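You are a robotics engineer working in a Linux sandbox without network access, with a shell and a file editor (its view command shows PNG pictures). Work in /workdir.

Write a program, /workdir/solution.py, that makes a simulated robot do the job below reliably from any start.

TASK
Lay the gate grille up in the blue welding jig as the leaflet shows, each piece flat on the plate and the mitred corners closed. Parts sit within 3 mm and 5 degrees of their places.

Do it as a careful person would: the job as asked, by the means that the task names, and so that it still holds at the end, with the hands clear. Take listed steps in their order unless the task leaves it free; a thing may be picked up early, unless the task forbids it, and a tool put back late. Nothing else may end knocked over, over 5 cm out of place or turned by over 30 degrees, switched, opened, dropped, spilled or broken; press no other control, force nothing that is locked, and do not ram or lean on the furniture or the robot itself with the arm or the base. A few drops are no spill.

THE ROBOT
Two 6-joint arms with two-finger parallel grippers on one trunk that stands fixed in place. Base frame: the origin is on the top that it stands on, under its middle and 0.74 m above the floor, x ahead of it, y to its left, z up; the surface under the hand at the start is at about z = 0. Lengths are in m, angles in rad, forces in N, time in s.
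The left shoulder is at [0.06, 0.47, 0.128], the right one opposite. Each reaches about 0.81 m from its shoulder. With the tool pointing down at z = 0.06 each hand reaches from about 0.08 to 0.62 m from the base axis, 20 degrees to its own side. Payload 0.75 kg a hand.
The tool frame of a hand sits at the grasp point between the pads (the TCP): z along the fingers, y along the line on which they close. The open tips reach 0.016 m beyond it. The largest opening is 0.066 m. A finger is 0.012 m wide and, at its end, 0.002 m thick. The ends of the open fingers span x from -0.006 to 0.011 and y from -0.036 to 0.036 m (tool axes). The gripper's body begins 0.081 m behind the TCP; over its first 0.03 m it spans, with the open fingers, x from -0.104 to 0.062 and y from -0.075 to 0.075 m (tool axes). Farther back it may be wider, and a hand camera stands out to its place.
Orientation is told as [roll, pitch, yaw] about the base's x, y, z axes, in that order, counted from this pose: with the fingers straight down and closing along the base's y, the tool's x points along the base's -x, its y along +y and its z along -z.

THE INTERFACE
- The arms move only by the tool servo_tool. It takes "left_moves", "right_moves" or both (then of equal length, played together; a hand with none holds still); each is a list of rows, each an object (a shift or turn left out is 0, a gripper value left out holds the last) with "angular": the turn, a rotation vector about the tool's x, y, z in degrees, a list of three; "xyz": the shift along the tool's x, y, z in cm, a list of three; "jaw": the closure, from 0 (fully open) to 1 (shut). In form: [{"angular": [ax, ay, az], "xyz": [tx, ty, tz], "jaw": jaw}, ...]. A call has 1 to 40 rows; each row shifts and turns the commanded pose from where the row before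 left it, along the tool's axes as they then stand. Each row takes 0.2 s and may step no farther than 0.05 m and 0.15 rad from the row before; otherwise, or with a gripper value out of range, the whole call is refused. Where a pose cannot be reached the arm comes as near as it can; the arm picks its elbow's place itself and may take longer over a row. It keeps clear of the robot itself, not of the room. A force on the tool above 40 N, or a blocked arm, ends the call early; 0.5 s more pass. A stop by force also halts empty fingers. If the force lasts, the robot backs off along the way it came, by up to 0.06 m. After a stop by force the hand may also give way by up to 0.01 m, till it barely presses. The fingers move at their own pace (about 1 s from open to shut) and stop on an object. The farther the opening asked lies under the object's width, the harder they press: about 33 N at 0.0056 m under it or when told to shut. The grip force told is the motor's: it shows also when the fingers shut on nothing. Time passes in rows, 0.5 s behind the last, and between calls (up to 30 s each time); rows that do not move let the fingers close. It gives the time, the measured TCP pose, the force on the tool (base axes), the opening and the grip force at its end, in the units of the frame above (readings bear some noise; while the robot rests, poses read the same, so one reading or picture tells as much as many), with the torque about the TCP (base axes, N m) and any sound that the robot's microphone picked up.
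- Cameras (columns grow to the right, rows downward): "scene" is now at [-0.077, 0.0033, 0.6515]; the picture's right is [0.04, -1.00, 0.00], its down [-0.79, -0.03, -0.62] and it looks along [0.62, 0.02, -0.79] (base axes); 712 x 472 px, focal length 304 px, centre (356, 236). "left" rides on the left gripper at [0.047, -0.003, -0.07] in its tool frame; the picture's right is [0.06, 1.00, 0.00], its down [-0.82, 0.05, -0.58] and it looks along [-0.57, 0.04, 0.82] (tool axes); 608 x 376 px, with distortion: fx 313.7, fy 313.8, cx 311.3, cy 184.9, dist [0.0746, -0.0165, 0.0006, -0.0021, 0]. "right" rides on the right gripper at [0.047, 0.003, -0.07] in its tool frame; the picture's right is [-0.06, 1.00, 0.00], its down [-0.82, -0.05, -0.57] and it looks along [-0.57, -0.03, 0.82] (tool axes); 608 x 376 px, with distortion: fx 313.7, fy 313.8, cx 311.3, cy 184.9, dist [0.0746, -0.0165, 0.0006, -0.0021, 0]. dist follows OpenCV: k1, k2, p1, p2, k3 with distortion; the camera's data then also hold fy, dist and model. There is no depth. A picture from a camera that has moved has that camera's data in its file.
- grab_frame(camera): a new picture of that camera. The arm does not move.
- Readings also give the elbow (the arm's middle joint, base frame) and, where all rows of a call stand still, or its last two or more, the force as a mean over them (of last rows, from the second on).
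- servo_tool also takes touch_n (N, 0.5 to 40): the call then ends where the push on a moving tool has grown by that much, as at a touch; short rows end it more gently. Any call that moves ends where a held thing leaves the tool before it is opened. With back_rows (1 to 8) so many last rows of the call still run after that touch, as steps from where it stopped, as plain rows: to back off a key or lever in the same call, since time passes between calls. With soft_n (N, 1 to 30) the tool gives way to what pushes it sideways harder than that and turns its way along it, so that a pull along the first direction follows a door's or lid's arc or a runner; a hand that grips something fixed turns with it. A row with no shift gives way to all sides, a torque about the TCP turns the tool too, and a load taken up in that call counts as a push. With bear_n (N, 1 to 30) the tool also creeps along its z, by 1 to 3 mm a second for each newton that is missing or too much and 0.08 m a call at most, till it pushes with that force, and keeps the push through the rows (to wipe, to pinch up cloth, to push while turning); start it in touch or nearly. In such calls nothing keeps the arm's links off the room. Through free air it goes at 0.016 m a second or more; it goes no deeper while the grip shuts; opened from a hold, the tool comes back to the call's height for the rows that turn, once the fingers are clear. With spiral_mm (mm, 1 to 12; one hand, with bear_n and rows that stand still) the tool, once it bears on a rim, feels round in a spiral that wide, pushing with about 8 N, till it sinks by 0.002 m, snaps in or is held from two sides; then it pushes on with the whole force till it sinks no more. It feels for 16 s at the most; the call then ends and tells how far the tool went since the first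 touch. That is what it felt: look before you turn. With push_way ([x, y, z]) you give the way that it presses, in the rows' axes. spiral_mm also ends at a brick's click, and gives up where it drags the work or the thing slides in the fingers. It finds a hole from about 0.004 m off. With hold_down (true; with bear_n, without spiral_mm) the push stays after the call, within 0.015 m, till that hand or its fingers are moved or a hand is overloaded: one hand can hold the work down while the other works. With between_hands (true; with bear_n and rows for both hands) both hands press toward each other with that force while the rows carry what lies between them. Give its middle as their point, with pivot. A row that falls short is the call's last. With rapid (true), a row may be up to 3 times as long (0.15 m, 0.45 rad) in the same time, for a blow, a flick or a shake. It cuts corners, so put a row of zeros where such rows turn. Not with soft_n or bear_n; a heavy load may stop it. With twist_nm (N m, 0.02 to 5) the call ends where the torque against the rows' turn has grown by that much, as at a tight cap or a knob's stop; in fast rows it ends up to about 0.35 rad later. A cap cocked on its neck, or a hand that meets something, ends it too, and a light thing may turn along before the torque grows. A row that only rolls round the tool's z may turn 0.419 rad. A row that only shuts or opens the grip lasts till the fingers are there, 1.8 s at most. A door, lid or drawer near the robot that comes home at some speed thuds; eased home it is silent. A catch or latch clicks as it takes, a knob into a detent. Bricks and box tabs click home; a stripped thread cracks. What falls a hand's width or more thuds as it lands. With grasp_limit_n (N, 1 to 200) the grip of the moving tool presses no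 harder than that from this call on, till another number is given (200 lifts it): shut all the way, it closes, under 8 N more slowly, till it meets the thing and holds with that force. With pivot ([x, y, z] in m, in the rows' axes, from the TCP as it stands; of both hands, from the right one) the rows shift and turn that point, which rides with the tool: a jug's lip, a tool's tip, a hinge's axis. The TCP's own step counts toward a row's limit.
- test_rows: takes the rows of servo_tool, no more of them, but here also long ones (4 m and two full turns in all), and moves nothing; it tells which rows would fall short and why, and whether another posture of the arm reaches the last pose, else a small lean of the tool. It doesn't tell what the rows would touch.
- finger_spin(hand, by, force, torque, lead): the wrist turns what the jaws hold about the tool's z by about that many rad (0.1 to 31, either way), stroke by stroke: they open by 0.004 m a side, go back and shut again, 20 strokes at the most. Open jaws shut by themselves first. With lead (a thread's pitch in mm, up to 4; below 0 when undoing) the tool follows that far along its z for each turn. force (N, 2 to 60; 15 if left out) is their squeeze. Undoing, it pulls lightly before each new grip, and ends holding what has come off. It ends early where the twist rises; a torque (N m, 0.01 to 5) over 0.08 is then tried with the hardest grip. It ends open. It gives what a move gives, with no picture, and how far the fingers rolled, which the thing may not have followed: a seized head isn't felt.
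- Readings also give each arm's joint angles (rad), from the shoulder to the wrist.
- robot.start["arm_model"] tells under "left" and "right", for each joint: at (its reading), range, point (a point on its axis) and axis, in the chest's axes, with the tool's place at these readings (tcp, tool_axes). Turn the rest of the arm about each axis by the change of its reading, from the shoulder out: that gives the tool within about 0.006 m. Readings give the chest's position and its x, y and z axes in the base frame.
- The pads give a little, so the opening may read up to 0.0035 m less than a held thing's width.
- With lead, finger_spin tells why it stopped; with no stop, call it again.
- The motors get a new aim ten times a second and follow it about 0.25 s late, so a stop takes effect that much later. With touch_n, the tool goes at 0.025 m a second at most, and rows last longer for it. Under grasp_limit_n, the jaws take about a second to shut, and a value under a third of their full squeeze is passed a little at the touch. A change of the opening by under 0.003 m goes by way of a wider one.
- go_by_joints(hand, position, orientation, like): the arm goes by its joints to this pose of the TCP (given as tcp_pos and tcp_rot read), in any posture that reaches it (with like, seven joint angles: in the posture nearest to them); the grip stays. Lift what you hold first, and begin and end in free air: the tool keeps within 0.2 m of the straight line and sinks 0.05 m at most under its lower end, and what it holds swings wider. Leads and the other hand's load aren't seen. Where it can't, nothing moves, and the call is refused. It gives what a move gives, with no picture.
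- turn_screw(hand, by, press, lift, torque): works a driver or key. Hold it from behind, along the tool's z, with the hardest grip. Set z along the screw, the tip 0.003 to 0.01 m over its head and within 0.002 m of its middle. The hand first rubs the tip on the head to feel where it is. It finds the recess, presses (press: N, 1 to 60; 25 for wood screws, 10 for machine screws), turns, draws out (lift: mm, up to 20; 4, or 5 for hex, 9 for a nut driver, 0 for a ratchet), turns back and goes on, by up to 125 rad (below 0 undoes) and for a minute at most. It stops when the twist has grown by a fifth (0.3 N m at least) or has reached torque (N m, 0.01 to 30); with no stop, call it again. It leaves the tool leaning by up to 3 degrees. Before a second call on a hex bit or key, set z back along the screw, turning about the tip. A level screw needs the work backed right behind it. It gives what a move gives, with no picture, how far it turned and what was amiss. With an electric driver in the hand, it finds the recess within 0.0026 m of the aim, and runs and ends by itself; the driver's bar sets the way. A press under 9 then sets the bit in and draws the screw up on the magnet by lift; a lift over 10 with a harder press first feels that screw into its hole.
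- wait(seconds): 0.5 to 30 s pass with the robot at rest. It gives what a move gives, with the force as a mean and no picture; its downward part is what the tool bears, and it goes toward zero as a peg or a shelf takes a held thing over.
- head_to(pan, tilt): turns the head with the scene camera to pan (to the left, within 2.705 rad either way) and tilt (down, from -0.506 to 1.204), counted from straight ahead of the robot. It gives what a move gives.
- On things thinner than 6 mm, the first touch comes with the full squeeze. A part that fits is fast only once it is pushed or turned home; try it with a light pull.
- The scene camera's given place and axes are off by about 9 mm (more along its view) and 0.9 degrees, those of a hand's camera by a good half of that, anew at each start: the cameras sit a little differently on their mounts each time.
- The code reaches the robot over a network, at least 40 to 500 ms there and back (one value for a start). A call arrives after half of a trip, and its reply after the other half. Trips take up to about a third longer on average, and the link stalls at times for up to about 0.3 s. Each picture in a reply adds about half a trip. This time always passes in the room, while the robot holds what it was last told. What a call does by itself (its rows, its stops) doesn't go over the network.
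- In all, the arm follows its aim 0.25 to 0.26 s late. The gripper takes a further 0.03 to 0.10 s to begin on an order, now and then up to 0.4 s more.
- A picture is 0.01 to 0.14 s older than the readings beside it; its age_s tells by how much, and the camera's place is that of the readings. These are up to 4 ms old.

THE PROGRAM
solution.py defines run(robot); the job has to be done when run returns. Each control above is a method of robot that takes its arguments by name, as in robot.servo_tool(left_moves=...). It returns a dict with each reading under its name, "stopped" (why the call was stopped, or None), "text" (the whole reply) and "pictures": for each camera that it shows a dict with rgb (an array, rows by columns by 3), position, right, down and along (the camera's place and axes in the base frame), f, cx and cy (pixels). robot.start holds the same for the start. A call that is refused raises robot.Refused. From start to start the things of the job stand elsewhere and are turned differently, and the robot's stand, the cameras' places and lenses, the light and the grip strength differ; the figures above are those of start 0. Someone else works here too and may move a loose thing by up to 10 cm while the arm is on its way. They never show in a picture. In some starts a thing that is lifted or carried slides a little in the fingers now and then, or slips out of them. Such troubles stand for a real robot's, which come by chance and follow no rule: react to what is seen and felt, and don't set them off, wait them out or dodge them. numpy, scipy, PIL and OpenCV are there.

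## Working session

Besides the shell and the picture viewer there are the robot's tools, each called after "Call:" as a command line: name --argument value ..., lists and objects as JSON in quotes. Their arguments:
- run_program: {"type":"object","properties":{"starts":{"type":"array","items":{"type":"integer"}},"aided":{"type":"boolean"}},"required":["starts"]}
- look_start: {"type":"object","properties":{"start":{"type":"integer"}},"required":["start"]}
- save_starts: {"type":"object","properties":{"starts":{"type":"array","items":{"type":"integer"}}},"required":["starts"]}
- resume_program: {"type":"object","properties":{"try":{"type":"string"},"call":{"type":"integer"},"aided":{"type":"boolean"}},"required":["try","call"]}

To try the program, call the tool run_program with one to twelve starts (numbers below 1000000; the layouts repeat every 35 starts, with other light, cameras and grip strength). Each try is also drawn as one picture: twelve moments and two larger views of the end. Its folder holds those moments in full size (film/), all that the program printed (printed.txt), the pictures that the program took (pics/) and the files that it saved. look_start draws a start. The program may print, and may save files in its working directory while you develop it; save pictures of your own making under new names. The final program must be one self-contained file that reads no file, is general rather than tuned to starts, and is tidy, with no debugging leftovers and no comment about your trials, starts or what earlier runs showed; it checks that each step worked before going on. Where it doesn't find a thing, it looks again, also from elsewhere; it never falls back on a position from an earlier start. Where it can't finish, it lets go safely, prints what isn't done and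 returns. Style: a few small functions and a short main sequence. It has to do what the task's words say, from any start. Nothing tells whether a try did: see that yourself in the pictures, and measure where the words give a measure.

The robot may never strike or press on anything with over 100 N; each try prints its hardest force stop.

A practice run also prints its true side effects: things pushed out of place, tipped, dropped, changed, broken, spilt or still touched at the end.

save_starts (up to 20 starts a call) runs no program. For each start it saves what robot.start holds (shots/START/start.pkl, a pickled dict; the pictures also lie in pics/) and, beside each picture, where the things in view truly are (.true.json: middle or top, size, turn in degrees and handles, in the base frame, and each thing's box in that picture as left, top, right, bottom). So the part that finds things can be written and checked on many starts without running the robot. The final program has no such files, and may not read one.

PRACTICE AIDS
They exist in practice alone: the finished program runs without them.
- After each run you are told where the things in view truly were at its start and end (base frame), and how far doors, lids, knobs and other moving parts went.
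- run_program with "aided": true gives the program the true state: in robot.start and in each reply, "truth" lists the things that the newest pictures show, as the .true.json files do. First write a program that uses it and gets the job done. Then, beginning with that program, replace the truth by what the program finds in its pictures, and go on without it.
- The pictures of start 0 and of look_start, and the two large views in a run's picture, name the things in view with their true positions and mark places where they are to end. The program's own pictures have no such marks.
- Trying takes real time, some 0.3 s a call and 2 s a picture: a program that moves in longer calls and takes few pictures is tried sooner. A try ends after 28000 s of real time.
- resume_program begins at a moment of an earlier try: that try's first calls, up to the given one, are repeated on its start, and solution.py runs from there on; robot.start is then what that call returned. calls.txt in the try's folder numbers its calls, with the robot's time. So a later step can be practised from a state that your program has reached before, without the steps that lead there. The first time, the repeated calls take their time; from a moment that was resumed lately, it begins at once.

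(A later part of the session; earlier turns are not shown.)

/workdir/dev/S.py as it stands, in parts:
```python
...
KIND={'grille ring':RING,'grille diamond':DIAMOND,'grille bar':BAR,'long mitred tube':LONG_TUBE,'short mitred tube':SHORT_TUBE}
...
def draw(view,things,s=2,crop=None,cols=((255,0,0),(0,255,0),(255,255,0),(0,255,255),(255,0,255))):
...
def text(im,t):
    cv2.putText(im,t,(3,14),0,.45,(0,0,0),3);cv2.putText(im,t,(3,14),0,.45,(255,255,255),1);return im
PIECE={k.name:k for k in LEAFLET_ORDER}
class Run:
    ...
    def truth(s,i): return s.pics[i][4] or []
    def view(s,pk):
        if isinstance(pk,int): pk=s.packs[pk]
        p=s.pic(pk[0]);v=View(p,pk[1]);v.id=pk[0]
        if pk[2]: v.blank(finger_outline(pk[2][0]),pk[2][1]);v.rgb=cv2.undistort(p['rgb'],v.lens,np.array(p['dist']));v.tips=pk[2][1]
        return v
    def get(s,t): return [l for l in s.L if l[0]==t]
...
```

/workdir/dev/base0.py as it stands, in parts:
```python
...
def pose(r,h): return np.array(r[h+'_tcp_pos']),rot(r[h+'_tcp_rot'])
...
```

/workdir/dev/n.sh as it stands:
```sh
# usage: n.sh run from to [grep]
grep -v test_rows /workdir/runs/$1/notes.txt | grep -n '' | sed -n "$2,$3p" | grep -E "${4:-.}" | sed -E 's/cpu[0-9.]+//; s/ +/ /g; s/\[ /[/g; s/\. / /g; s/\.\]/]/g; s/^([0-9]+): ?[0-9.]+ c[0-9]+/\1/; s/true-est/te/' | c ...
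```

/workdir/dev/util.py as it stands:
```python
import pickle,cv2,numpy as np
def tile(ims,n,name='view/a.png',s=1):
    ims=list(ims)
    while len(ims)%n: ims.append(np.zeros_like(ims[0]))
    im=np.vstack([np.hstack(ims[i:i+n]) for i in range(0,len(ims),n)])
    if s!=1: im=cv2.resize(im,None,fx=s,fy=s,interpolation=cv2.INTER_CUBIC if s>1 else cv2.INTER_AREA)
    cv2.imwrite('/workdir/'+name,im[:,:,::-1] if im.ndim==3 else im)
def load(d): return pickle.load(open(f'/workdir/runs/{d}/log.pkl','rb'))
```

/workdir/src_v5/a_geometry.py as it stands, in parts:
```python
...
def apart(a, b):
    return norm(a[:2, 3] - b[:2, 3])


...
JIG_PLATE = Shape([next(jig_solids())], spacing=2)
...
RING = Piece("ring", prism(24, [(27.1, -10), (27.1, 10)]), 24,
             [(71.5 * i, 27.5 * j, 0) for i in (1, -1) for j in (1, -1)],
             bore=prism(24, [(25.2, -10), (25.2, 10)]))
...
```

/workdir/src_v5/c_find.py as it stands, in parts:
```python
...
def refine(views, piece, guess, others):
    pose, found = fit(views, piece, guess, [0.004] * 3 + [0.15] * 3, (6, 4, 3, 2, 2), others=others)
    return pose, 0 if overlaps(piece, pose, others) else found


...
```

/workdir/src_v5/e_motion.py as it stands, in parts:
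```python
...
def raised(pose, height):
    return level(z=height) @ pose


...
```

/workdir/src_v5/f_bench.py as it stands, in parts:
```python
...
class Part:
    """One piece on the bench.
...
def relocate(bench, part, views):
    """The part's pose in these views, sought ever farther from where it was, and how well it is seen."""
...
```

View /workdir/view/a.png

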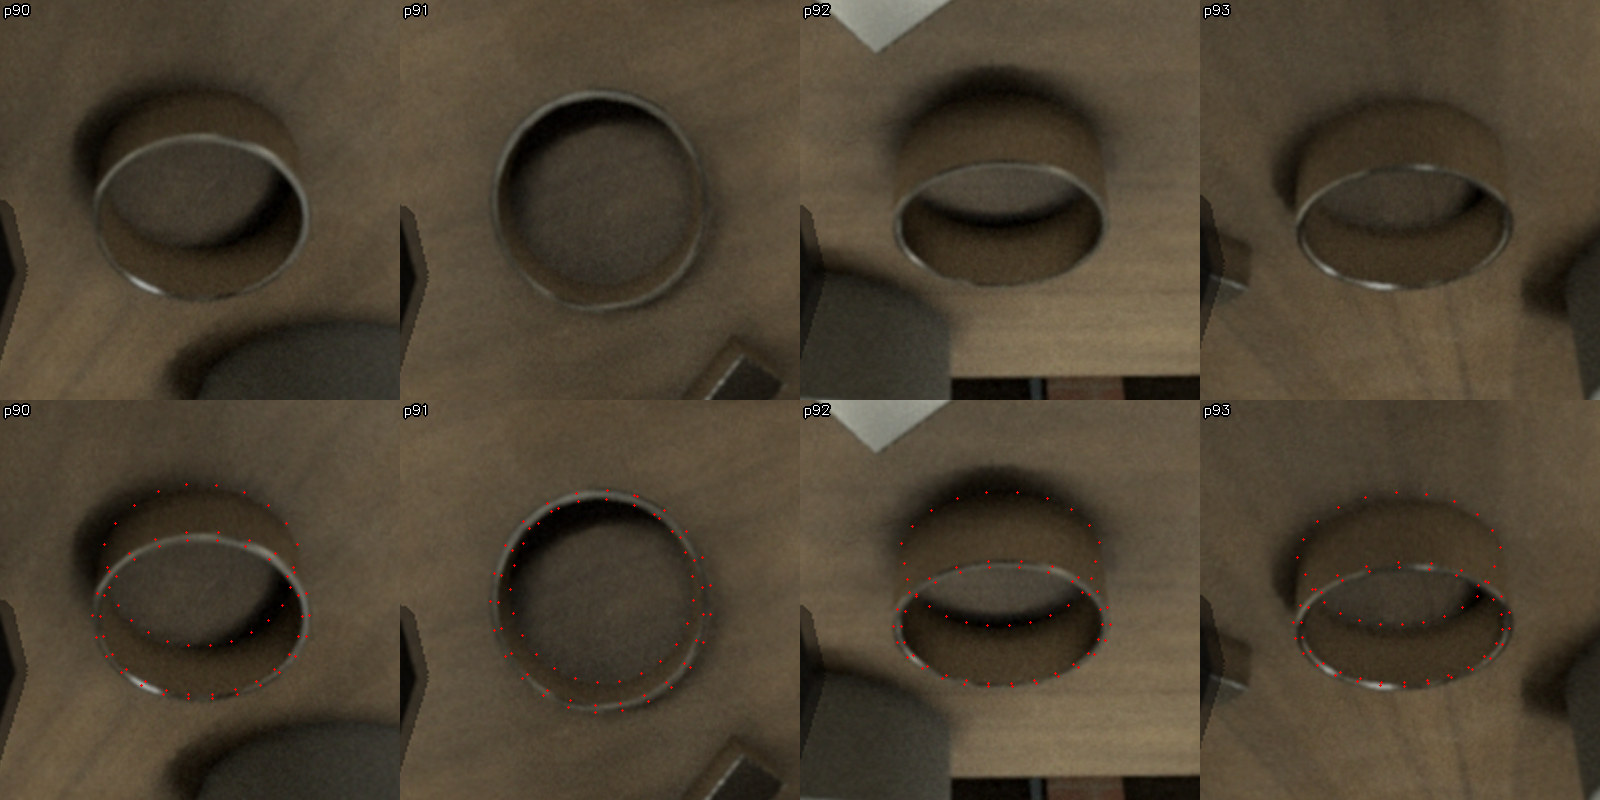

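```bash
cd /workdir; sh dev/n.sh 020_start231 109 20000 'review.*place|PLAN|TROUBLE|inspect True' | awk '!/ring 0.5. \[10/' | head -50 | cut -c1-130; echo; cat runs/01[4-9]*/notes.txt $(ls runs/020*/notes.txt | grep -v 231) | grep -oE 'review .* 0\.[0-9]+ 0\.[0-9]+ jig' | sed -E 's/review //; s/ jig//; s/place [0-9]/placed/' | awk '{k=$0; sub(/ 0\..*/,"",k); a[k]=a[k]" "$(NF-1)*100"/"$NF*100} END{for(k in a) print k":"a[k]}' | cut -c1-600
```

```text
113 p104 inspect True bar 0.48 [343 -78.2 23.7] y147.1 t0.6
456 p649 inspect True ring 0.63 [394.3 97.8 33.4] y0.0 t32.7
743 p1121 inspect True ring 0.64 [394.3 98 33.1] y0.0 t32.4
821 p1235 inspect True ring 0.60 [101.2 -69.4 9.6] y-0.0 t2.6
977 p1501 inspect True ring 0.64 [393.9 98.9 33.1] y0.0 t32.2
1034 p1593 inspect True ring 0.63 [394.2 98.1 32.9] y0.0 t32.2
1089 p1685 inspect True ring 0.63 [391.8 99.1 34 ] y0.0 t32.0
1107 p1719 inspect True ring 0.63 [391.9 99.5 33.6] y0.0 t31.7
1271 p1985 inspect True ring 0.63 [391.7 99.1 34 ] y0.0 t31.9
1291 p2019 inspect True ring 0.62 [391.9 99.7 33.6] y0.0 t31.7
1309 p2053 inspect True ring 0.61 [391.8 99.8 33.6] y0.0 t31.8
1401 p2203 inspect True ring 0.62 [392.1 99.3 33.9] y0.0 t32.0
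1534 p2413 inspect True ring 0.64 [391.8 99.2 33.8] y0.0 t31.8
1628 p2563 inspect True ring 0.62 [392.2 99.8 33.7] y0.0 t32.0
1685 p2655 inspect True ring 0.64 [391.7 99.6 33.3] y0.0 t31.3
1703 p2689 inspect True ring 0.61 [391.8 99.2 33.5] y0.0 t31.5
1742 p2741 inspect True ring 0.58 [466.9 -24.3 23.6] y0.0 t41.0
1758 p2775 inspect True ring 0.65 [391.7 99.6 33.5] y0.0 t31.5
1778 p2809 inspect True ring 0.63 [391.6 99.7 33.2] y0.0 t31.3
1798 p2843 inspect True ring 0.64 [391.7 99.1 33.7] y0.0 t31.7
1837 p2895 inspect True ring 0.60 [466.8 -46.5 23.6] y0.0 t40.5
1946 p3067 inspect True ring 0.62 [467.4 -25.4 23 ] y0.0 t40.7
1947 p3071 review ring place None 0.35 0.65 jig [-136.1 -130.1 24 ] y-90.3 t36.6 te [-81.9 63.8 -63 ] tilt 0
1948 p3071 TROUBLE there is no way to take the ring
1949 p3075 review ring place None 0.27 0.67 jig [-136.4 -129.9 24.4] y-90.3 t36.3 te [-81.8 64 -62.8] tilt 0
1950 p3075 TROUBLE there is no way to take the ring
1951 p3079 review ring place None 0.26 0.64 jig [-136.3 -130.2 24.3] y-90.3 t36.5 te [-81.8 64 -63.3] tilt 0
1952 p3079 TROUBLE there is no way to take the ring
1953 p3083 review ring place None 0.25 0.67 jig [-135.6 -130.8 23.9] y-90.3 t36.2 te [-82.8 63.3 -62.8] tilt 0
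1954 p3083 TROUBLE there is no way to take the ring
1955 p3087 review ring place None 0.27 0.51 jig [-136.6 -131 23.1] y-90.3 t34.6 te [-85.3 64.4 -59.8] tilt 0
1956 p3087 TROUBLE there is no way to take the ring
1957 p3091 review ring place None 0.38 0.51 jig [-137.1 -131.1 23 ] y-90.3 t34.7 te [-85.3 65 -59.8] tilt 0
1958 p3091 TROUBLE there is no way to take the ring
1959 p3095 review ring place None 0.29 0.54 jig [-137.9 -140 24.6] y-90.3 t31.9 te [-94.9 65.3 -62.1] tilt 0
1960 p3095 TROUBLE there is no way to take the ring
1961 p3099 review ring place None 0.30 0.70 jig [-137.4 -140.4 24.7] y-90.3 t35.2 te [-91.5 64.8 -67.7] tilt 0
1962 p3099 TROUBLE there is no way to take the ring
1963 p3103 review ring place None 0.29 0.63 jig [-137 -140.9 24.2] y-90.3 t35.8 te [-91.4 64.3 -68.6] tilt 0
1964 p3103 TROUBLE there is no way to take the ring
1965 p3107 review ring place None 0.30 0.78 jig [-137 -131.8 22.5] y-90.3 t37.6 te [-83.1 64.6 -64.2] tilt 0
1966 p3107 TROUBLE there is no way to take the ring
1967 p3111 review ring place None 0.30 0.53 jig [-138 -140.8 24.1] y-90.3 t31.9 te [-95.8 65.4 -62 ] tilt 0
1968 p3111 TROUBLE there is no way to take the ring
1969 p3115 review ring place None 0.30 0.72 jig [-150.1 -131.9 22.6] y-90.3 t37.7 te [-83.1 77.8 -64.5] tilt 0
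1970 p3115 TROUBLE there is no way to take the ring
1971 p3119 review ring place None 0.28 0.76 jig [-150.3 -132.1 22.9] y-90.3 t35.2 te [-85.7 77.9 -61.3] tilt 0
1972 p3119 TROUBLE there is no way to take the ring
1973 p3123 review ring place None 0.29 0.75 jig [-149.4 -132.6 22.7] y-90.3 t35.6 te [-85.9 77.1 -62 ] tilt 0
1974 p3123 TROUBLE there is no way to take the ring

long tube LOST: 47/47 24/30 38/37
diamond placed: 74/74 73/71 70/70 70/71 76/76 76/76 81/81 81/81 75/75 65/65 75/75 81/80
ring place None: 68/68 72/73 67/67 62/67 70/71 73/73 74/74 70/70 75/75 66/66 76/76 67/69 76/77 80/80 67/67 71/71 72/72 77/77 81/82 82/82 64/64 68/68 75/75 72/72 12/72 67/67 75/75 59/55 70/71 69/69 61/61 57/67 58/75 54/71
ring LOST: 9/30 11/30 31/22 15/19 24/37 29/19 20/35 24/30 22/31 21/36
diamond LOST: 13/35 33/43
bar placed: 74/76 71/71 72/72 70/76 71/75 77/80 72/72 77/78 75/76 75/75 78/78
ring placed: 73/73 70/70 67/67 64/64 75/75 70/70 74/74 72/72 76/77 72/72 69/75 73/73 81/81 80/80 80/80 74/74 73/76 67/67 71/71 68/68 70/71 73/74 74/75 77/77
bar place None: 75/75 74/74 33/44 32/42 33/42 34/43 33/43 34/44 32/43 33/44 33/42 34/41 72/72 63/63 67/69 69/69 65/68 76/76 73/73 82/82 44/48 41/42 45/41 45/44 45/38 43/40 41/43 41/43 40/43 39/44 39/45 69/69 62/63 68/69 63/63 62/62 62/62 71/71 71/71 69/69 76/76 75/76 62/61 61/61 68/69 68/69 65/65 56/61 55/72 45/62 56/60 56/56 54/58 56/65 56/60
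short tube LOST: 40/35 47/40 44/41 37/38 45/41 39/42 44/43
long tube placed: 60/60 75/75 55/75 67/71 68/70 66/66 74/74 65/67 81/81 64/64 82/85 82/83 53/55 56/60 56/60 57/57 57/58 51/76 51/63 55/55 51/60 57/67 55/58 56/51 57/61
long tube place None: 67/67 68/68 57/59 75/75 63/63 69/70 70/70 22/71 68/68 78/79 73/73 73/73 73/73 74/74 65/66 75/75 75/76 61/62 73/74 71/71 65/66 68/68 53/57 52/57 53/72 50/54 51/55 51/69 54/66 54/70
diamond place None: 69/71 74/73 80/80 70/75 71/74 77/78 79/79 73/74 74/75 75/75 69/70 72/72 70/70 31/57 57/75
short tube place None: 72/72 67/67 9/51 61/61 73/73 76/76 11/66 19/51 53/53 55/57 55/56 53/55 53/55 54/54 54/54 54/55 74/74 38/75 75/75 52/56 36/44 56/56 31/45 37/38 32/43 36/39 37/39 43/49 33/29 38/34 35/33 39/35 37/34 38/36 34/35 39/35 40/36 37/34 77/77 74/74 71/71 54/68 55/59 55/68 57/64 54/66 55/59 56/56 56/56 54/77
bar LOST: 15/31 36/26 52/37
short tube placed: 75/75 74/74 69/68 70/75 83/83 68/85 80/80 72/77 58/70 55/77 50/62 51/70 57/70 53/63 54/54 57/72 51/53 56/54
```

```bash
cd /workdir/dev; cat > c8.py <<'E'
from S import *
R=Run('020_start231');ims=[]
rv=[r for r in R.get('review') if r[1]=='ring']
for r in rv[-5:-4]:
    for pk in r[3]:
        v=R.view(pk);ims.append(text(draw(v,[(RING,r[4])],1.5),'p%d'%pk[0]));
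        print(pk[0],refine([v],RING,r[4],[(PIECE[n],T) for n,T in r[5]])[1], v.pose[:3,3]*1000)
r=[r for r in R.get('inspect') if r[3][-1][0]==649][0]
for pk in r[3]:
    v=R.view(pk);ims.append(text(draw(v,[(RING,r[4][0][1])],1.5),'p%d'%pk[0]));
tile(ims,2,s=.7)
E
OMP_NUM_THREADS=1 python3 c8.py
```

```text
3108 0.25796022305605176 [365.9 -33.7 151. ]
3109 0.7439233601033154 [ 379.  -118.8  120.7]
3110 0.6635159630024857 [342.2   6.3 121.6]
3111 0.33920049369593824 [372.1   0.2 152.5]
```

View /workdir/view/a.png

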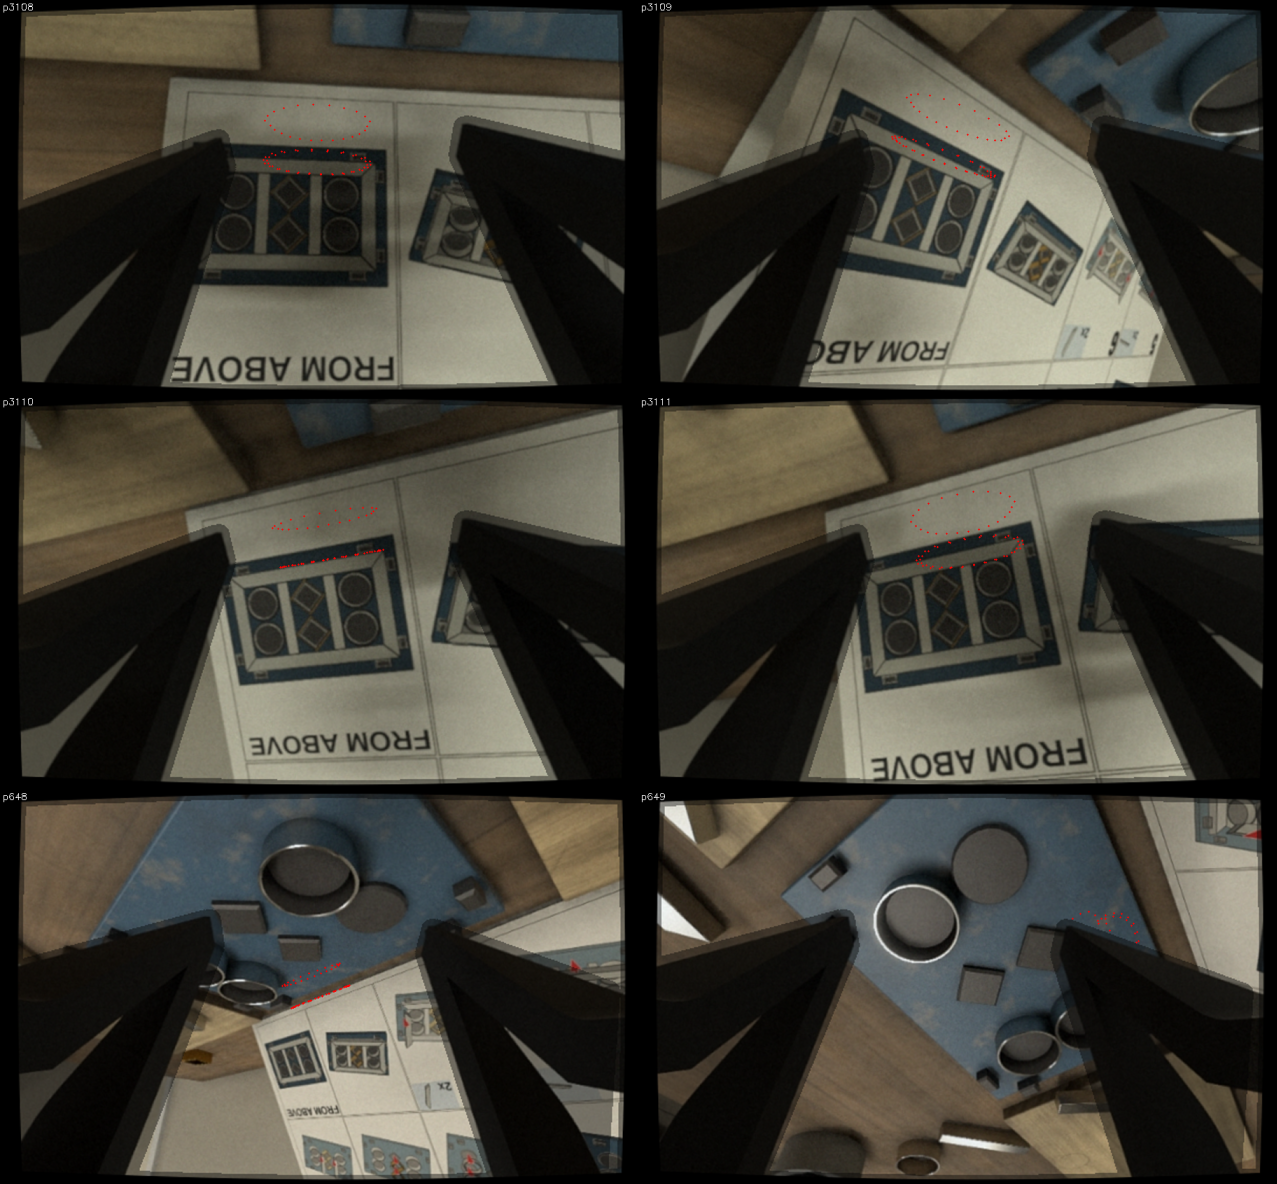

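```bash
cd /workdir/dev; cat > c9.py <<'E'
from S import *
class B: pass
for run in sys.argv[1:]:
    run=run.split('/')[-1]
    R=Run(run);rv=[r for r in R.get('review') if len(r[3])==4]
    if '231' in run: rv=rv[:4]+rv[12:15]+rv[-4:]
    for _,name,before,views,pose,others in rv:
        k=PIECE[name];V=[R.view(pk) for pk in views];O=[(PIECE[n],T) for n,T in others]+[(JIG_PLATE,raised(R.jig,-.003))]
        b=B();b.jig=R.jig;b.occupied=lambda p:O
        T,f=relocate(b,Part(k,pose),V)
        tr=[np.array(t['centre']) for i in views for t in R.truth(i[0]) if KIND.get(t['name']) is k]
        d=min([norm(t-T[:3,3]) for t in tr],default=1)
        print(run[-3:],name[:5],'%.2f %.2f joint %.2f moved %.0f true %.0f'%(refine(V[:2],k,T,O)[1],refine(V[2:],k,T,O)[1],f,apart(T,pose)*1000,d*1000),flush=True)
E
(OMP_NUM_THREADS=1 timeout 550 python3 c9.py ../runs/018* ../runs/019* > /tmp/o1 2>&1 &
OMP_NUM_THREADS=1 timeout 550 python3 c9.py ../runs/020* ../runs/017* > /tmp/o2 2>&1; wait); cat /tmp/o1 /tmp/o2 | sort -k6,6n | awk '$6<0.58 || $10>12 || $8>1'; cat /tmp/o1 /tmp/o2 | wc -l
```

```text
210 ring 0.05 0.16 joint 0.09 moved 19 true 48
231 ring 0.24 0.19 joint 0.18 moved 61 true 52
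218 bar 0.28 0.11 joint 0.19 moved 14 true 66
228 ring 0.20 0.25 joint 0.20 moved 63 true 16
230 ring 0.23 0.23 joint 0.20 moved 19 true 82
244 ring 0.07 0.28 joint 0.21 moved 61 true 5
177 ring 0.28 0.18 joint 0.22 moved 62 true 19
214 ring 0.29 0.21 joint 0.25 moved 65 true 18
222 ring 0.11 0.30 joint 0.26 moved 20 true 30
217 long  0.24 0.30 joint 0.28 moved 69 true 40
226 diamo 0.30 0.29 joint 0.28 moved 60 true 151
210 ring 0.21 0.39 joint 0.30 moved 75 true 76
244 long  0.39 0.33 joint 0.30 moved 43 true 104
192 long  0.47 0.32 joint 0.37 moved 1 true 303
231 ring 0.27 0.71 joint 0.40 moved 2 true 134
221 bar 0.52 0.37 joint 0.41 moved 0 true 8
231 ring 0.32 0.72 joint 0.42 moved 1 true 134
231 ring 0.27 0.75 joint 0.44 moved 1 true 134
231 ring 0.28 0.76 joint 0.44 moved 2 true 134
231 ring 0.53 0.45 joint 0.49 moved 0 true 4
231 ring 0.55 0.44 joint 0.49 moved 0 true 4
231 ring 0.55 0.45 joint 0.50 moved 0 true 4
177 bar 0.56 0.60 joint 0.53 moved 1 true 6
217 bar 0.56 0.59 joint 0.54 moved 0 true 6
221 long  0.49 0.54 joint 0.54 moved 0 true 11
243 bar 0.56 0.60 joint 0.54 moved 0 true 11
189 bar 0.42 0.62 joint 0.55 moved 0 true 1
221 long  0.50 0.55 joint 0.55 moved 0 true 11
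236 short 0.55 0.59 joint 0.55 moved 1 true 12
236 short 0.56 0.55 joint 0.55 moved 0 true 12
236 short 0.56 0.56 joint 0.55 moved 0 true 12
221 bar 0.56 0.65 joint 0.56 moved 1 true 7
222 short 0.59 0.68 joint 0.56 moved 0 true 20
221 bar 0.54 0.58 joint 0.57 moved 0 true 12
228 short 0.55 0.59 joint 0.57 moved 0 true 10
236 long  0.54 0.66 joint 0.57 moved 0 true 12
218 bar 0.55 0.58 joint 0.59 moved 0 true 18
269 diamo 0.61 0.67 joint 0.66 moved 1 true 14
210 long  0.79 0.75 joint 0.76 moved 0 true 21
222 long  0.75 0.77 joint 0.76 moved 0 true 19
222 long  0.77 0.81 joint 0.78 moved 1 true 20
222 long  0.77 0.81 joint 0.79 moved 0 true 20
230 long  0.85 0.79 joint 0.83 moved 1 true 24
190 short 0.83 0.86 joint 0.85 moved 0 true 13
78
```

```bash
cd /workdir; cat dev/ed.py; tail -qn1 runs/020*/notes.txt; sh dev/n.sh 020_start242 1 2000 | grep -B14 -A14 'slipped' | head -70 | cut -c1-140
```

```text
class F:
    def __init__(s,p): s.p='/workdir/src/'+p;s.t=open(s.p).read()
    def rep(s,a,b):
        assert s.t.count(a)==1,(s.t.count(a),a);s.t=s.t.replace(a,b);open(s.p,'w').write(s.t);return s
    def cut(s,a,z,b):
        assert s.t.count(a)==1,(s.t.count(a),a);i=s.t.index(a);j=s.t.index(z,i+1) if z else len(s.t);s.t=s.t[:i]+b+s.t[j:];open(s.p,'w').write(s.t);return s
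1975.8 c1559 p189 END cpu 195 tests 729 wall 1577
27430.0 c11119 p3127 END cpu 1539 tests 3454 wall 15325
1603.3 c768 p145 END cpu 105 tests 190 wall 1111
2142.0 c1090 p202 END cpu 157 tests 312 wall 1459
1504.7 c761 p147 END cpu 103 tests 142 wall 1111
2369.5 c1227 p217 END cpu 202 tests 386 wall 1685
1461.2 c860 p146 END cpu 106 tests 262 wall 1057
2611.8 c1568 p264 END cpu 200 tests 584 wall 1832
1914.1 c889 p177 END cpu 134 tests 209 wall 1314
1677.4 c835 p149 END cpu 111 tests 232 wall 1194
1807.0 c897 p183 END cpu 146 tests 209 wall 1320
1731.7 c939 p170 END cpu 133 tests 268 wall 1249
254 p133 sight 0.58 [0.6 0.3 0.2 0.1 0 0.1]
255 p133 glance d59 d65 r47 r54 r63 r48 b68 b68
256 p133 review long tube place 0 0.76 jig [0.8 65.6 21.7] y-0.2 t0.0 te [0.4 -0.6 0.3] tilt 0
257 p134 sight 0.59 [-0.1 0 0.3 0.1 0.1 0 ]
258 p135 sight 0.59 [0.1 0 0.6 -0 -0 -0.2]
259 p135 glance d74 d64 r66 r64 r58 r63 b71 b71
260 p135 review long tube place 1 0.80 jig [-0.3 -65.1 21.7] y-180.0 t0.0 te [-0.1 -0.1 0.3] tilt 0
261 p137 review short tube place None 0.69 jig [180.6 403.1 18.3] y-33.1 t9.2 te [1.1 0.5 1.9] tilt 9
262 p137 PLAN short tube left [461.4 370.5 18.3] y-32.6 t9.2 -> [393.1 -33.2 22 ] y-89.5 t0.0 grasp [0 0 1 -18 -0 179] lean 0.0 
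263 p138 look [-0.2 -0.1 -0 ] 0.75 te [1.3 0.5 2 ] tilt 9
264 p138 settle z39 n1 [0.4 -0.6 0.4] F [1 -0 2]
265 p138 press z27 n1 [0.5 0.9 0.2] F [1 0 1]
266 p138 settle z20 n2 [0.3 1.1 0.1] F [3 -0 -1]
267 p138 hold gap 19.2 [-0.5 0 -0.8]
268 p139 TROUBLE the short tube slipped out
269 p139 TROUBLE the short tube slipped out
270 p139 !! servo_tool stopped in row 1 (left hand): the held thing left the tool; the commanded pose is now the measured one []
271 p139 TROUBLE left arm: stopped in row 1 (left hand): the held thing left the tool
272 p140 sight 0.61 [-0.1 -0.3 -0.3 -0.1 0 -0 ]
273 p141 sight 0.58 [0.3 -0.1 0.2 0 -0 0.1]
274 p141 glance d59 d66 r51 r55 r61 r53 b68 b69
275 p141 review long tube place 0 0.75 jig [0.8 65.7 21.7] y-0.2 t0.0 te [0.3 -0.7 0.3] tilt 0
276 p142 sight 0.67 [0.1 -0.5 -0.2 -0.1 0 -0 ]
277 p143 sight 0.63 [0.2 0.2 0 0.1 -0.4 0.1]
278 p143 glance d60 d55 r73 r58 r59 r73 b69 l75 b63
279 p143 review short tube place 1 0.84 jig [-110 -0.4 21.7] y90.1 t0.0 gap1.2 te [0.3 0 0.3] tilt 0
280 p144 sight 0.58 [0.3 0.3 0.2 0.1 0.1 0.1]
281 p145 sight 0.58 [0.3 0.1 0.2 -0 -0 -0.2]
282 p145 glance d73 d65 r67 r62 r58 r64 b73 b72
283 p145 review long tube place 1 0.80 jig [-0.2 -65.2 21.7] y-180.0 t0.0 te [-0.1 -0.2 0.3] tilt 0
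```

```bash
cd /workdir; for r in 240 243; do sh dev/n.sh 020_start$r 1 2000 | grep -B7 -A6 'TROUBLE the fingers do' | head -30 | cut -c1-140; echo; done
```

```text
262 p206 glance d70 d75 r64 r70 r72
263 p206 review bar place None 0.70 jig [37.1 -4.2 19.7] y-90.1 t0.0 te [-0.2 -0.1 0.3] tilt 0
264 p206 PLAN bar right [341.8 -53.7 19.7] y0.3 t0.0 -> [341.8 -53.7 19.7] y0.3 t0.0 grasp [0 0 3 0 -11 0] lean 0.0 
265 p207 look [-0 0.3 0 ] 0.82 te [-0.1 -0.4 0.3] tilt 0
266 p207 settle z41 n1 [-0.8 -0.1 0.8] F [-1 0 1]
267 p207 press z29 n1 [-0.4 0.3 0.6] F [1 0 1]
268 p207 settle z22 n3 BLOCKED [-1.6 1.3 -3.8] F [-1 -3 13]
269 p207 TROUBLE the fingers do not get down beside the bar
270 p208 sight 0.62 [0.1 0 -0.2 -0 -0.1 0 ]
271 p209 sight 0.67 [0.3 -0.2 -0.1 0 0.2 -0 ]
272 p209 glance d70 d73 r66 r62 r70 r68
273 p209 review bar place None 0.73 jig [37.1 -4.1 19.7] y-90.0 t0.0 te [-0.1 -0.1 0.3] tilt 0
274 p209 PLAN bar right [341.7 -53.6 19.7] y-179.6 t0.0 -> [341.7 -53.6 19.7] y-179.6 t0.0 grasp [0 0 3 0 11 0] lean 0.0 
275 p210 look [-0.1 0.1 -0 ] 0.72 te [0.1 0 0.3] tilt 0

59 p54 review ring place 3 0.80 jig [-72 -26.8 21.7] y105.0 t0.0 te [-0.2 0.1 0.3] tilt 0
60 p56 review ring place None 0.62 jig [-202.8 106.6 24.4] y-89.6 t0.0 te [-0.4 -0.2 0.6] tilt 0
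61 p56 PLAN ring left [223.8 -104.3 24.4] y-75.0 t0.0 -> [304.9 169.5 22 ] y-45.4 t0.0 grasp [0 0 -3 0 -11 0] lean 0.0 
62 p57 look [-0.3 -0.7 -0.1] 0.62 te [0.4 0.2 0.6] tilt 0
63 p57 settle z40 n1 [-0.1 1.5 -1 ] F [-1 -1 0]
64 p57 press z28 n1 [1 0.8 0.8] F [-0 1 1]
65 p57 settle z21 n3 BLOCKED [-3.7 0.2 -3.8] F [1 -0 -1]
66 p57 TROUBLE the fingers do not get down beside the ring
67 p59 review ring place None 0.76 jig [-202.7 106.6 25.4] y-164.6 t0.0 te [0.1 -0.4 -0.4] tilt 0
68 p59 PLAN ring left [223.7 -104.2 25.4] y-60.0 t0.0 -> [304.9 169.5 22 ] y-45.4 t0.0 grasp [0 0 -3 0 -11 0] lean 0.0 
69 p60 look [-0.3 -0.1 -0 ] 0.47 te [0.3 -0.3 -0.3] tilt 0
70 p60 settle z41 n1 [-1.1 1.2 -0 ] F [-0 0 1]
71 p60 press z29 n1 [-1.1 0.7 0.4] F [1 -1 2]
72 p60 settle z22 n1 [-0.1 0.6 1.2] F [1 2 0]
```

```bash
cd /workdir; sh dev/n.sh 020_start242 283 2000 'review|PLAN|TROUBLE|check|hold|BLOCK' | grep -v 'review long' | head -60 | cut -c1-150; echo; sh dev/n.sh 020_start211 1 2000 'review long|PLAN long|TROUBLE|BLOCK' | head -40 | cut -c1-150
```

```text
284 p147 review short tube place None 0.58 jig [176.6 395.3 18.8] y-16.3 t86.7 te [1.1 1.4 0 ] tilt 87
285 p147 PLAN short tube left [457.5 362.7 18.8] y-15.8 t86.7 -> [340 290 28.8] y0.5 t147.0 grasp [0 0 1 0 -0 0] lean 0.0 
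290 p148 hold gap 19.2 [-0.4 -0 0 ]
291 p149 check 0.74 same te [1 0.9 -0.2] tilt 87
292 p150 check 0.66 same te [0.4 -0.4 -2.4] tilt 147
297 p150 press z21 n1 BLOCKED [0.1 5.8 -3.2] F [-2 1 15]
298 p152 review short tube place None 0.63 jig [57.9 319 23.3] y179.4 t0.0 te [-0.6 0 1.7] tilt 180
299 p152 PLAN short tube left [339.5 285.5 23.3] y179.8 t0.0 -> [393.1 -33.2 22 ] y-89.5 t0.0 grasp [0 0 1 0 -11 0] lean 0.0 
304 p153 hold gap 19.2 [0.1 0 1.2]
305 p154 check 0.76 [1.6 0.2 -2.6 -0 -1.7 -0.2] te [-2.8 0.6 4.6] tilt 180
306 p154 TROUBLE there is no way to carry the short tube
307 p155 check 0.79 same te [-0.8 0.8 1.4] tilt 180
308 p156 check 0.74 [1.6 0.2 -2.6 -0 -1.7 -0.2] te [-2.9 0.3 4.4] tilt 180
318 p156 press z21 n1 BLOCKED [0.5 -0.4 -3.2] F [0 2 12]
326 p160 review short tube place 1 0.83 jig [-109.9 -0.4 21.7] y90.1 t0.0 gap1.1 te [0.3 0.1 0.3] tilt 0
331 p164 review short tube place None 0.71 jig [59.6 318.5 22.5] y179.2 t0.0 te [-1 -0.5 2.5] tilt 180
332 p164 PLAN short tube left [341.1 284.9 22.5] y179.7 t0.0 -> [393.1 -33.2 22 ] y-89.5 t0.0 grasp [0 0 1 -36 -0 176] lean 0.0 
337 p165 hold gap 19.2 [-0.4 -0 1.6]
338 p166 check 0.69 [-0.7 0 -2.1 -0 2.7 -0 ] te [-0.1 -0.5 4.4] tilt 180
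339 p167 check 0.75 [0.6 0.1 1.7 -0 -1.9 -0.1] te [-0.3 0.3 1.7] tilt 177
350 p169 review short tube place 0 0.77 jig [110.2 0.1 21.7] y-90.1 t0.0 gap1.6 te [-1 -0.1 0.3] tilt 180
358 p173 review short tube place 1 0.84 jig [-110 -0.6 21.7] y90.2 t0.0 gap0.8 te [0.5 -0 0.3] tilt 0
366 p177 review short tube place 0 0.88 jig [110.3 0.7 21.7] y-90.0 t0.0 gap1.1 te [-0.4 -0.3 0.3] tilt 180

72 p59 press z3 n1 BLOCKED [0.4 0 -2 ] F [-2 -2 10]
102 p71 press z3 n1 BLOCKED [-1.6 -0.6 -3 ] F [-0 -2 8]
133 p83 settle z18 n3 BLOCKED [-2.5 0.4 -2.9] F [-0 4 2]
175 p99 press z2 n1 BLOCKED [-0.3 -0.1 -2.5] F [-1 -1 12]
208 p111 press z1 n1 BLOCKED [0 -0.8 -4.5] F [0 -3 12]
229 p120 review long tube place None 0.77 jig [304.3 29 23.9] y-1.0 t0.0 te [-0.3 -0 1.1] tilt 0
230 p120 PLAN long tube left [310 422.2 23.9] y89.4 t0.0 -> [276.3 117.6 22 ] y90.4 t0.0 grasp [-16 0 -3 -18 -0 179] lean 0.0 
247 p125 review long tube place 0 0.81 jig [0.4 65.1 21.7] y0.0 t0.0 te [0.6 -1.1 0.3] tilt 0
248 p127 review long tube place None 0.81 jig [303.9 118.5 21.7] y-21.9 t15.3 te [0.4 -0.7 1.1] tilt 15
249 p127 PLAN long tube left [220.5 421.1 21.7] y68.5 t15.3 -> [406.2 118.6 22 ] y-89.6 t0.0 grasp [16 0 -3 0 11 0] lean 0.5 
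262 p130 settle z15 n1 BLOCKED [0.5 1.4 -6 ] F [0 0 5]
270 p132 settle z15 n3 BLOCKED [-0.5 0 -3.5] F [-1 -2 10]
278 p134 settle z14 n3 BLOCKED [-0.1 -0.3 -3.2] F [-3 4 4]
279 p134 TROUBLE the long tube does not go into its place
296 p136 press z13 n1 BLOCKED [2.7 3.7 -4.4] F [-4 2 16]
297 p138 review long tube place None 0.73 jig [298.6 131.9 20.2] y157.6 t79.9 te [-0.4 -0.8 -0.1] tilt 101
298 p138 PLAN long tube left [207.1 415.7 20.2] y-112.0 t79.9 -> [340 470 28.8] y0.4 t147.0 grasp [65 0 -3 0 -0 0] lean 0.3 
310 p141 press z21 n1 BLOCKED [-0.4 -4.1 -1.4] F [-4 0 13]
311 p143 review long tube place None 0.77 jig [355.6 1.8 23.6] y92.8 t0.0 te [0.2 -0.4 1.4] tilt 0
312 p143 PLAN long tube left [336.9 473.7 23.6] y-176.8 t0.0 -> [406.2 118.6 22 ] y-89.6 t0.0 grasp [-16 0 -3 -18 -0 179] lean 0.0 
329 p148 review long tube place 1 0.84 jig [0.9 -66 21.7] y180.0 t0.0 te [-0.1 0 0.3] tilt 0
352 p157 review long tube place 0 0.82 jig [1.1 65.9 21.7] y-0.4 t0.0 te [-0.1 -0.9 0.3] tilt 0
356 p159 review long tube place None 0.85 jig [2.4 -65.7 21.7] y-179.9 t0.0 te [-0.6 0.3 0.3] tilt 0
357 p159 PLAN long tube left [406.9 121 21.7] y-89.5 t0.0 -> [406.9 121 21.7] y-89.5 t0.0 grasp [-16 0 1 0 -0 0] lean 0.0 
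367 p162 review long tube place 1 0.84 jig [0.3 -65.6 21.7] y-179.9 t0.0 te [-0.7 0.4 0.3] tilt 0
386 p169 review long tube place 0 0.83 jig [1.3 65.9 21.7] y-0.3 t0.0 te [-0.3 -0.9 0.3] tilt 0
390 p171 review long tube place 1 0.84 jig [0.7 -65.7 21.7] y-179.9 t0.0 te [-0.3 0.3 0.3] tilt 0
404 p176 press z17 n1 BLOCKED [0.4 -0 -3.3] F [2 -0 11]
428 p185 review long tube place 0 0.87 jig [1.4 66.4 21.7] y0.1 t0.0 te [-1.4 -0.4 0.3] tilt 0
432 p187 review long tube place 1 0.92 jig [0.8 -66.1 21.7] y179.9 t0.0 te [0.8 -0.1 0.3] tilt 0
```

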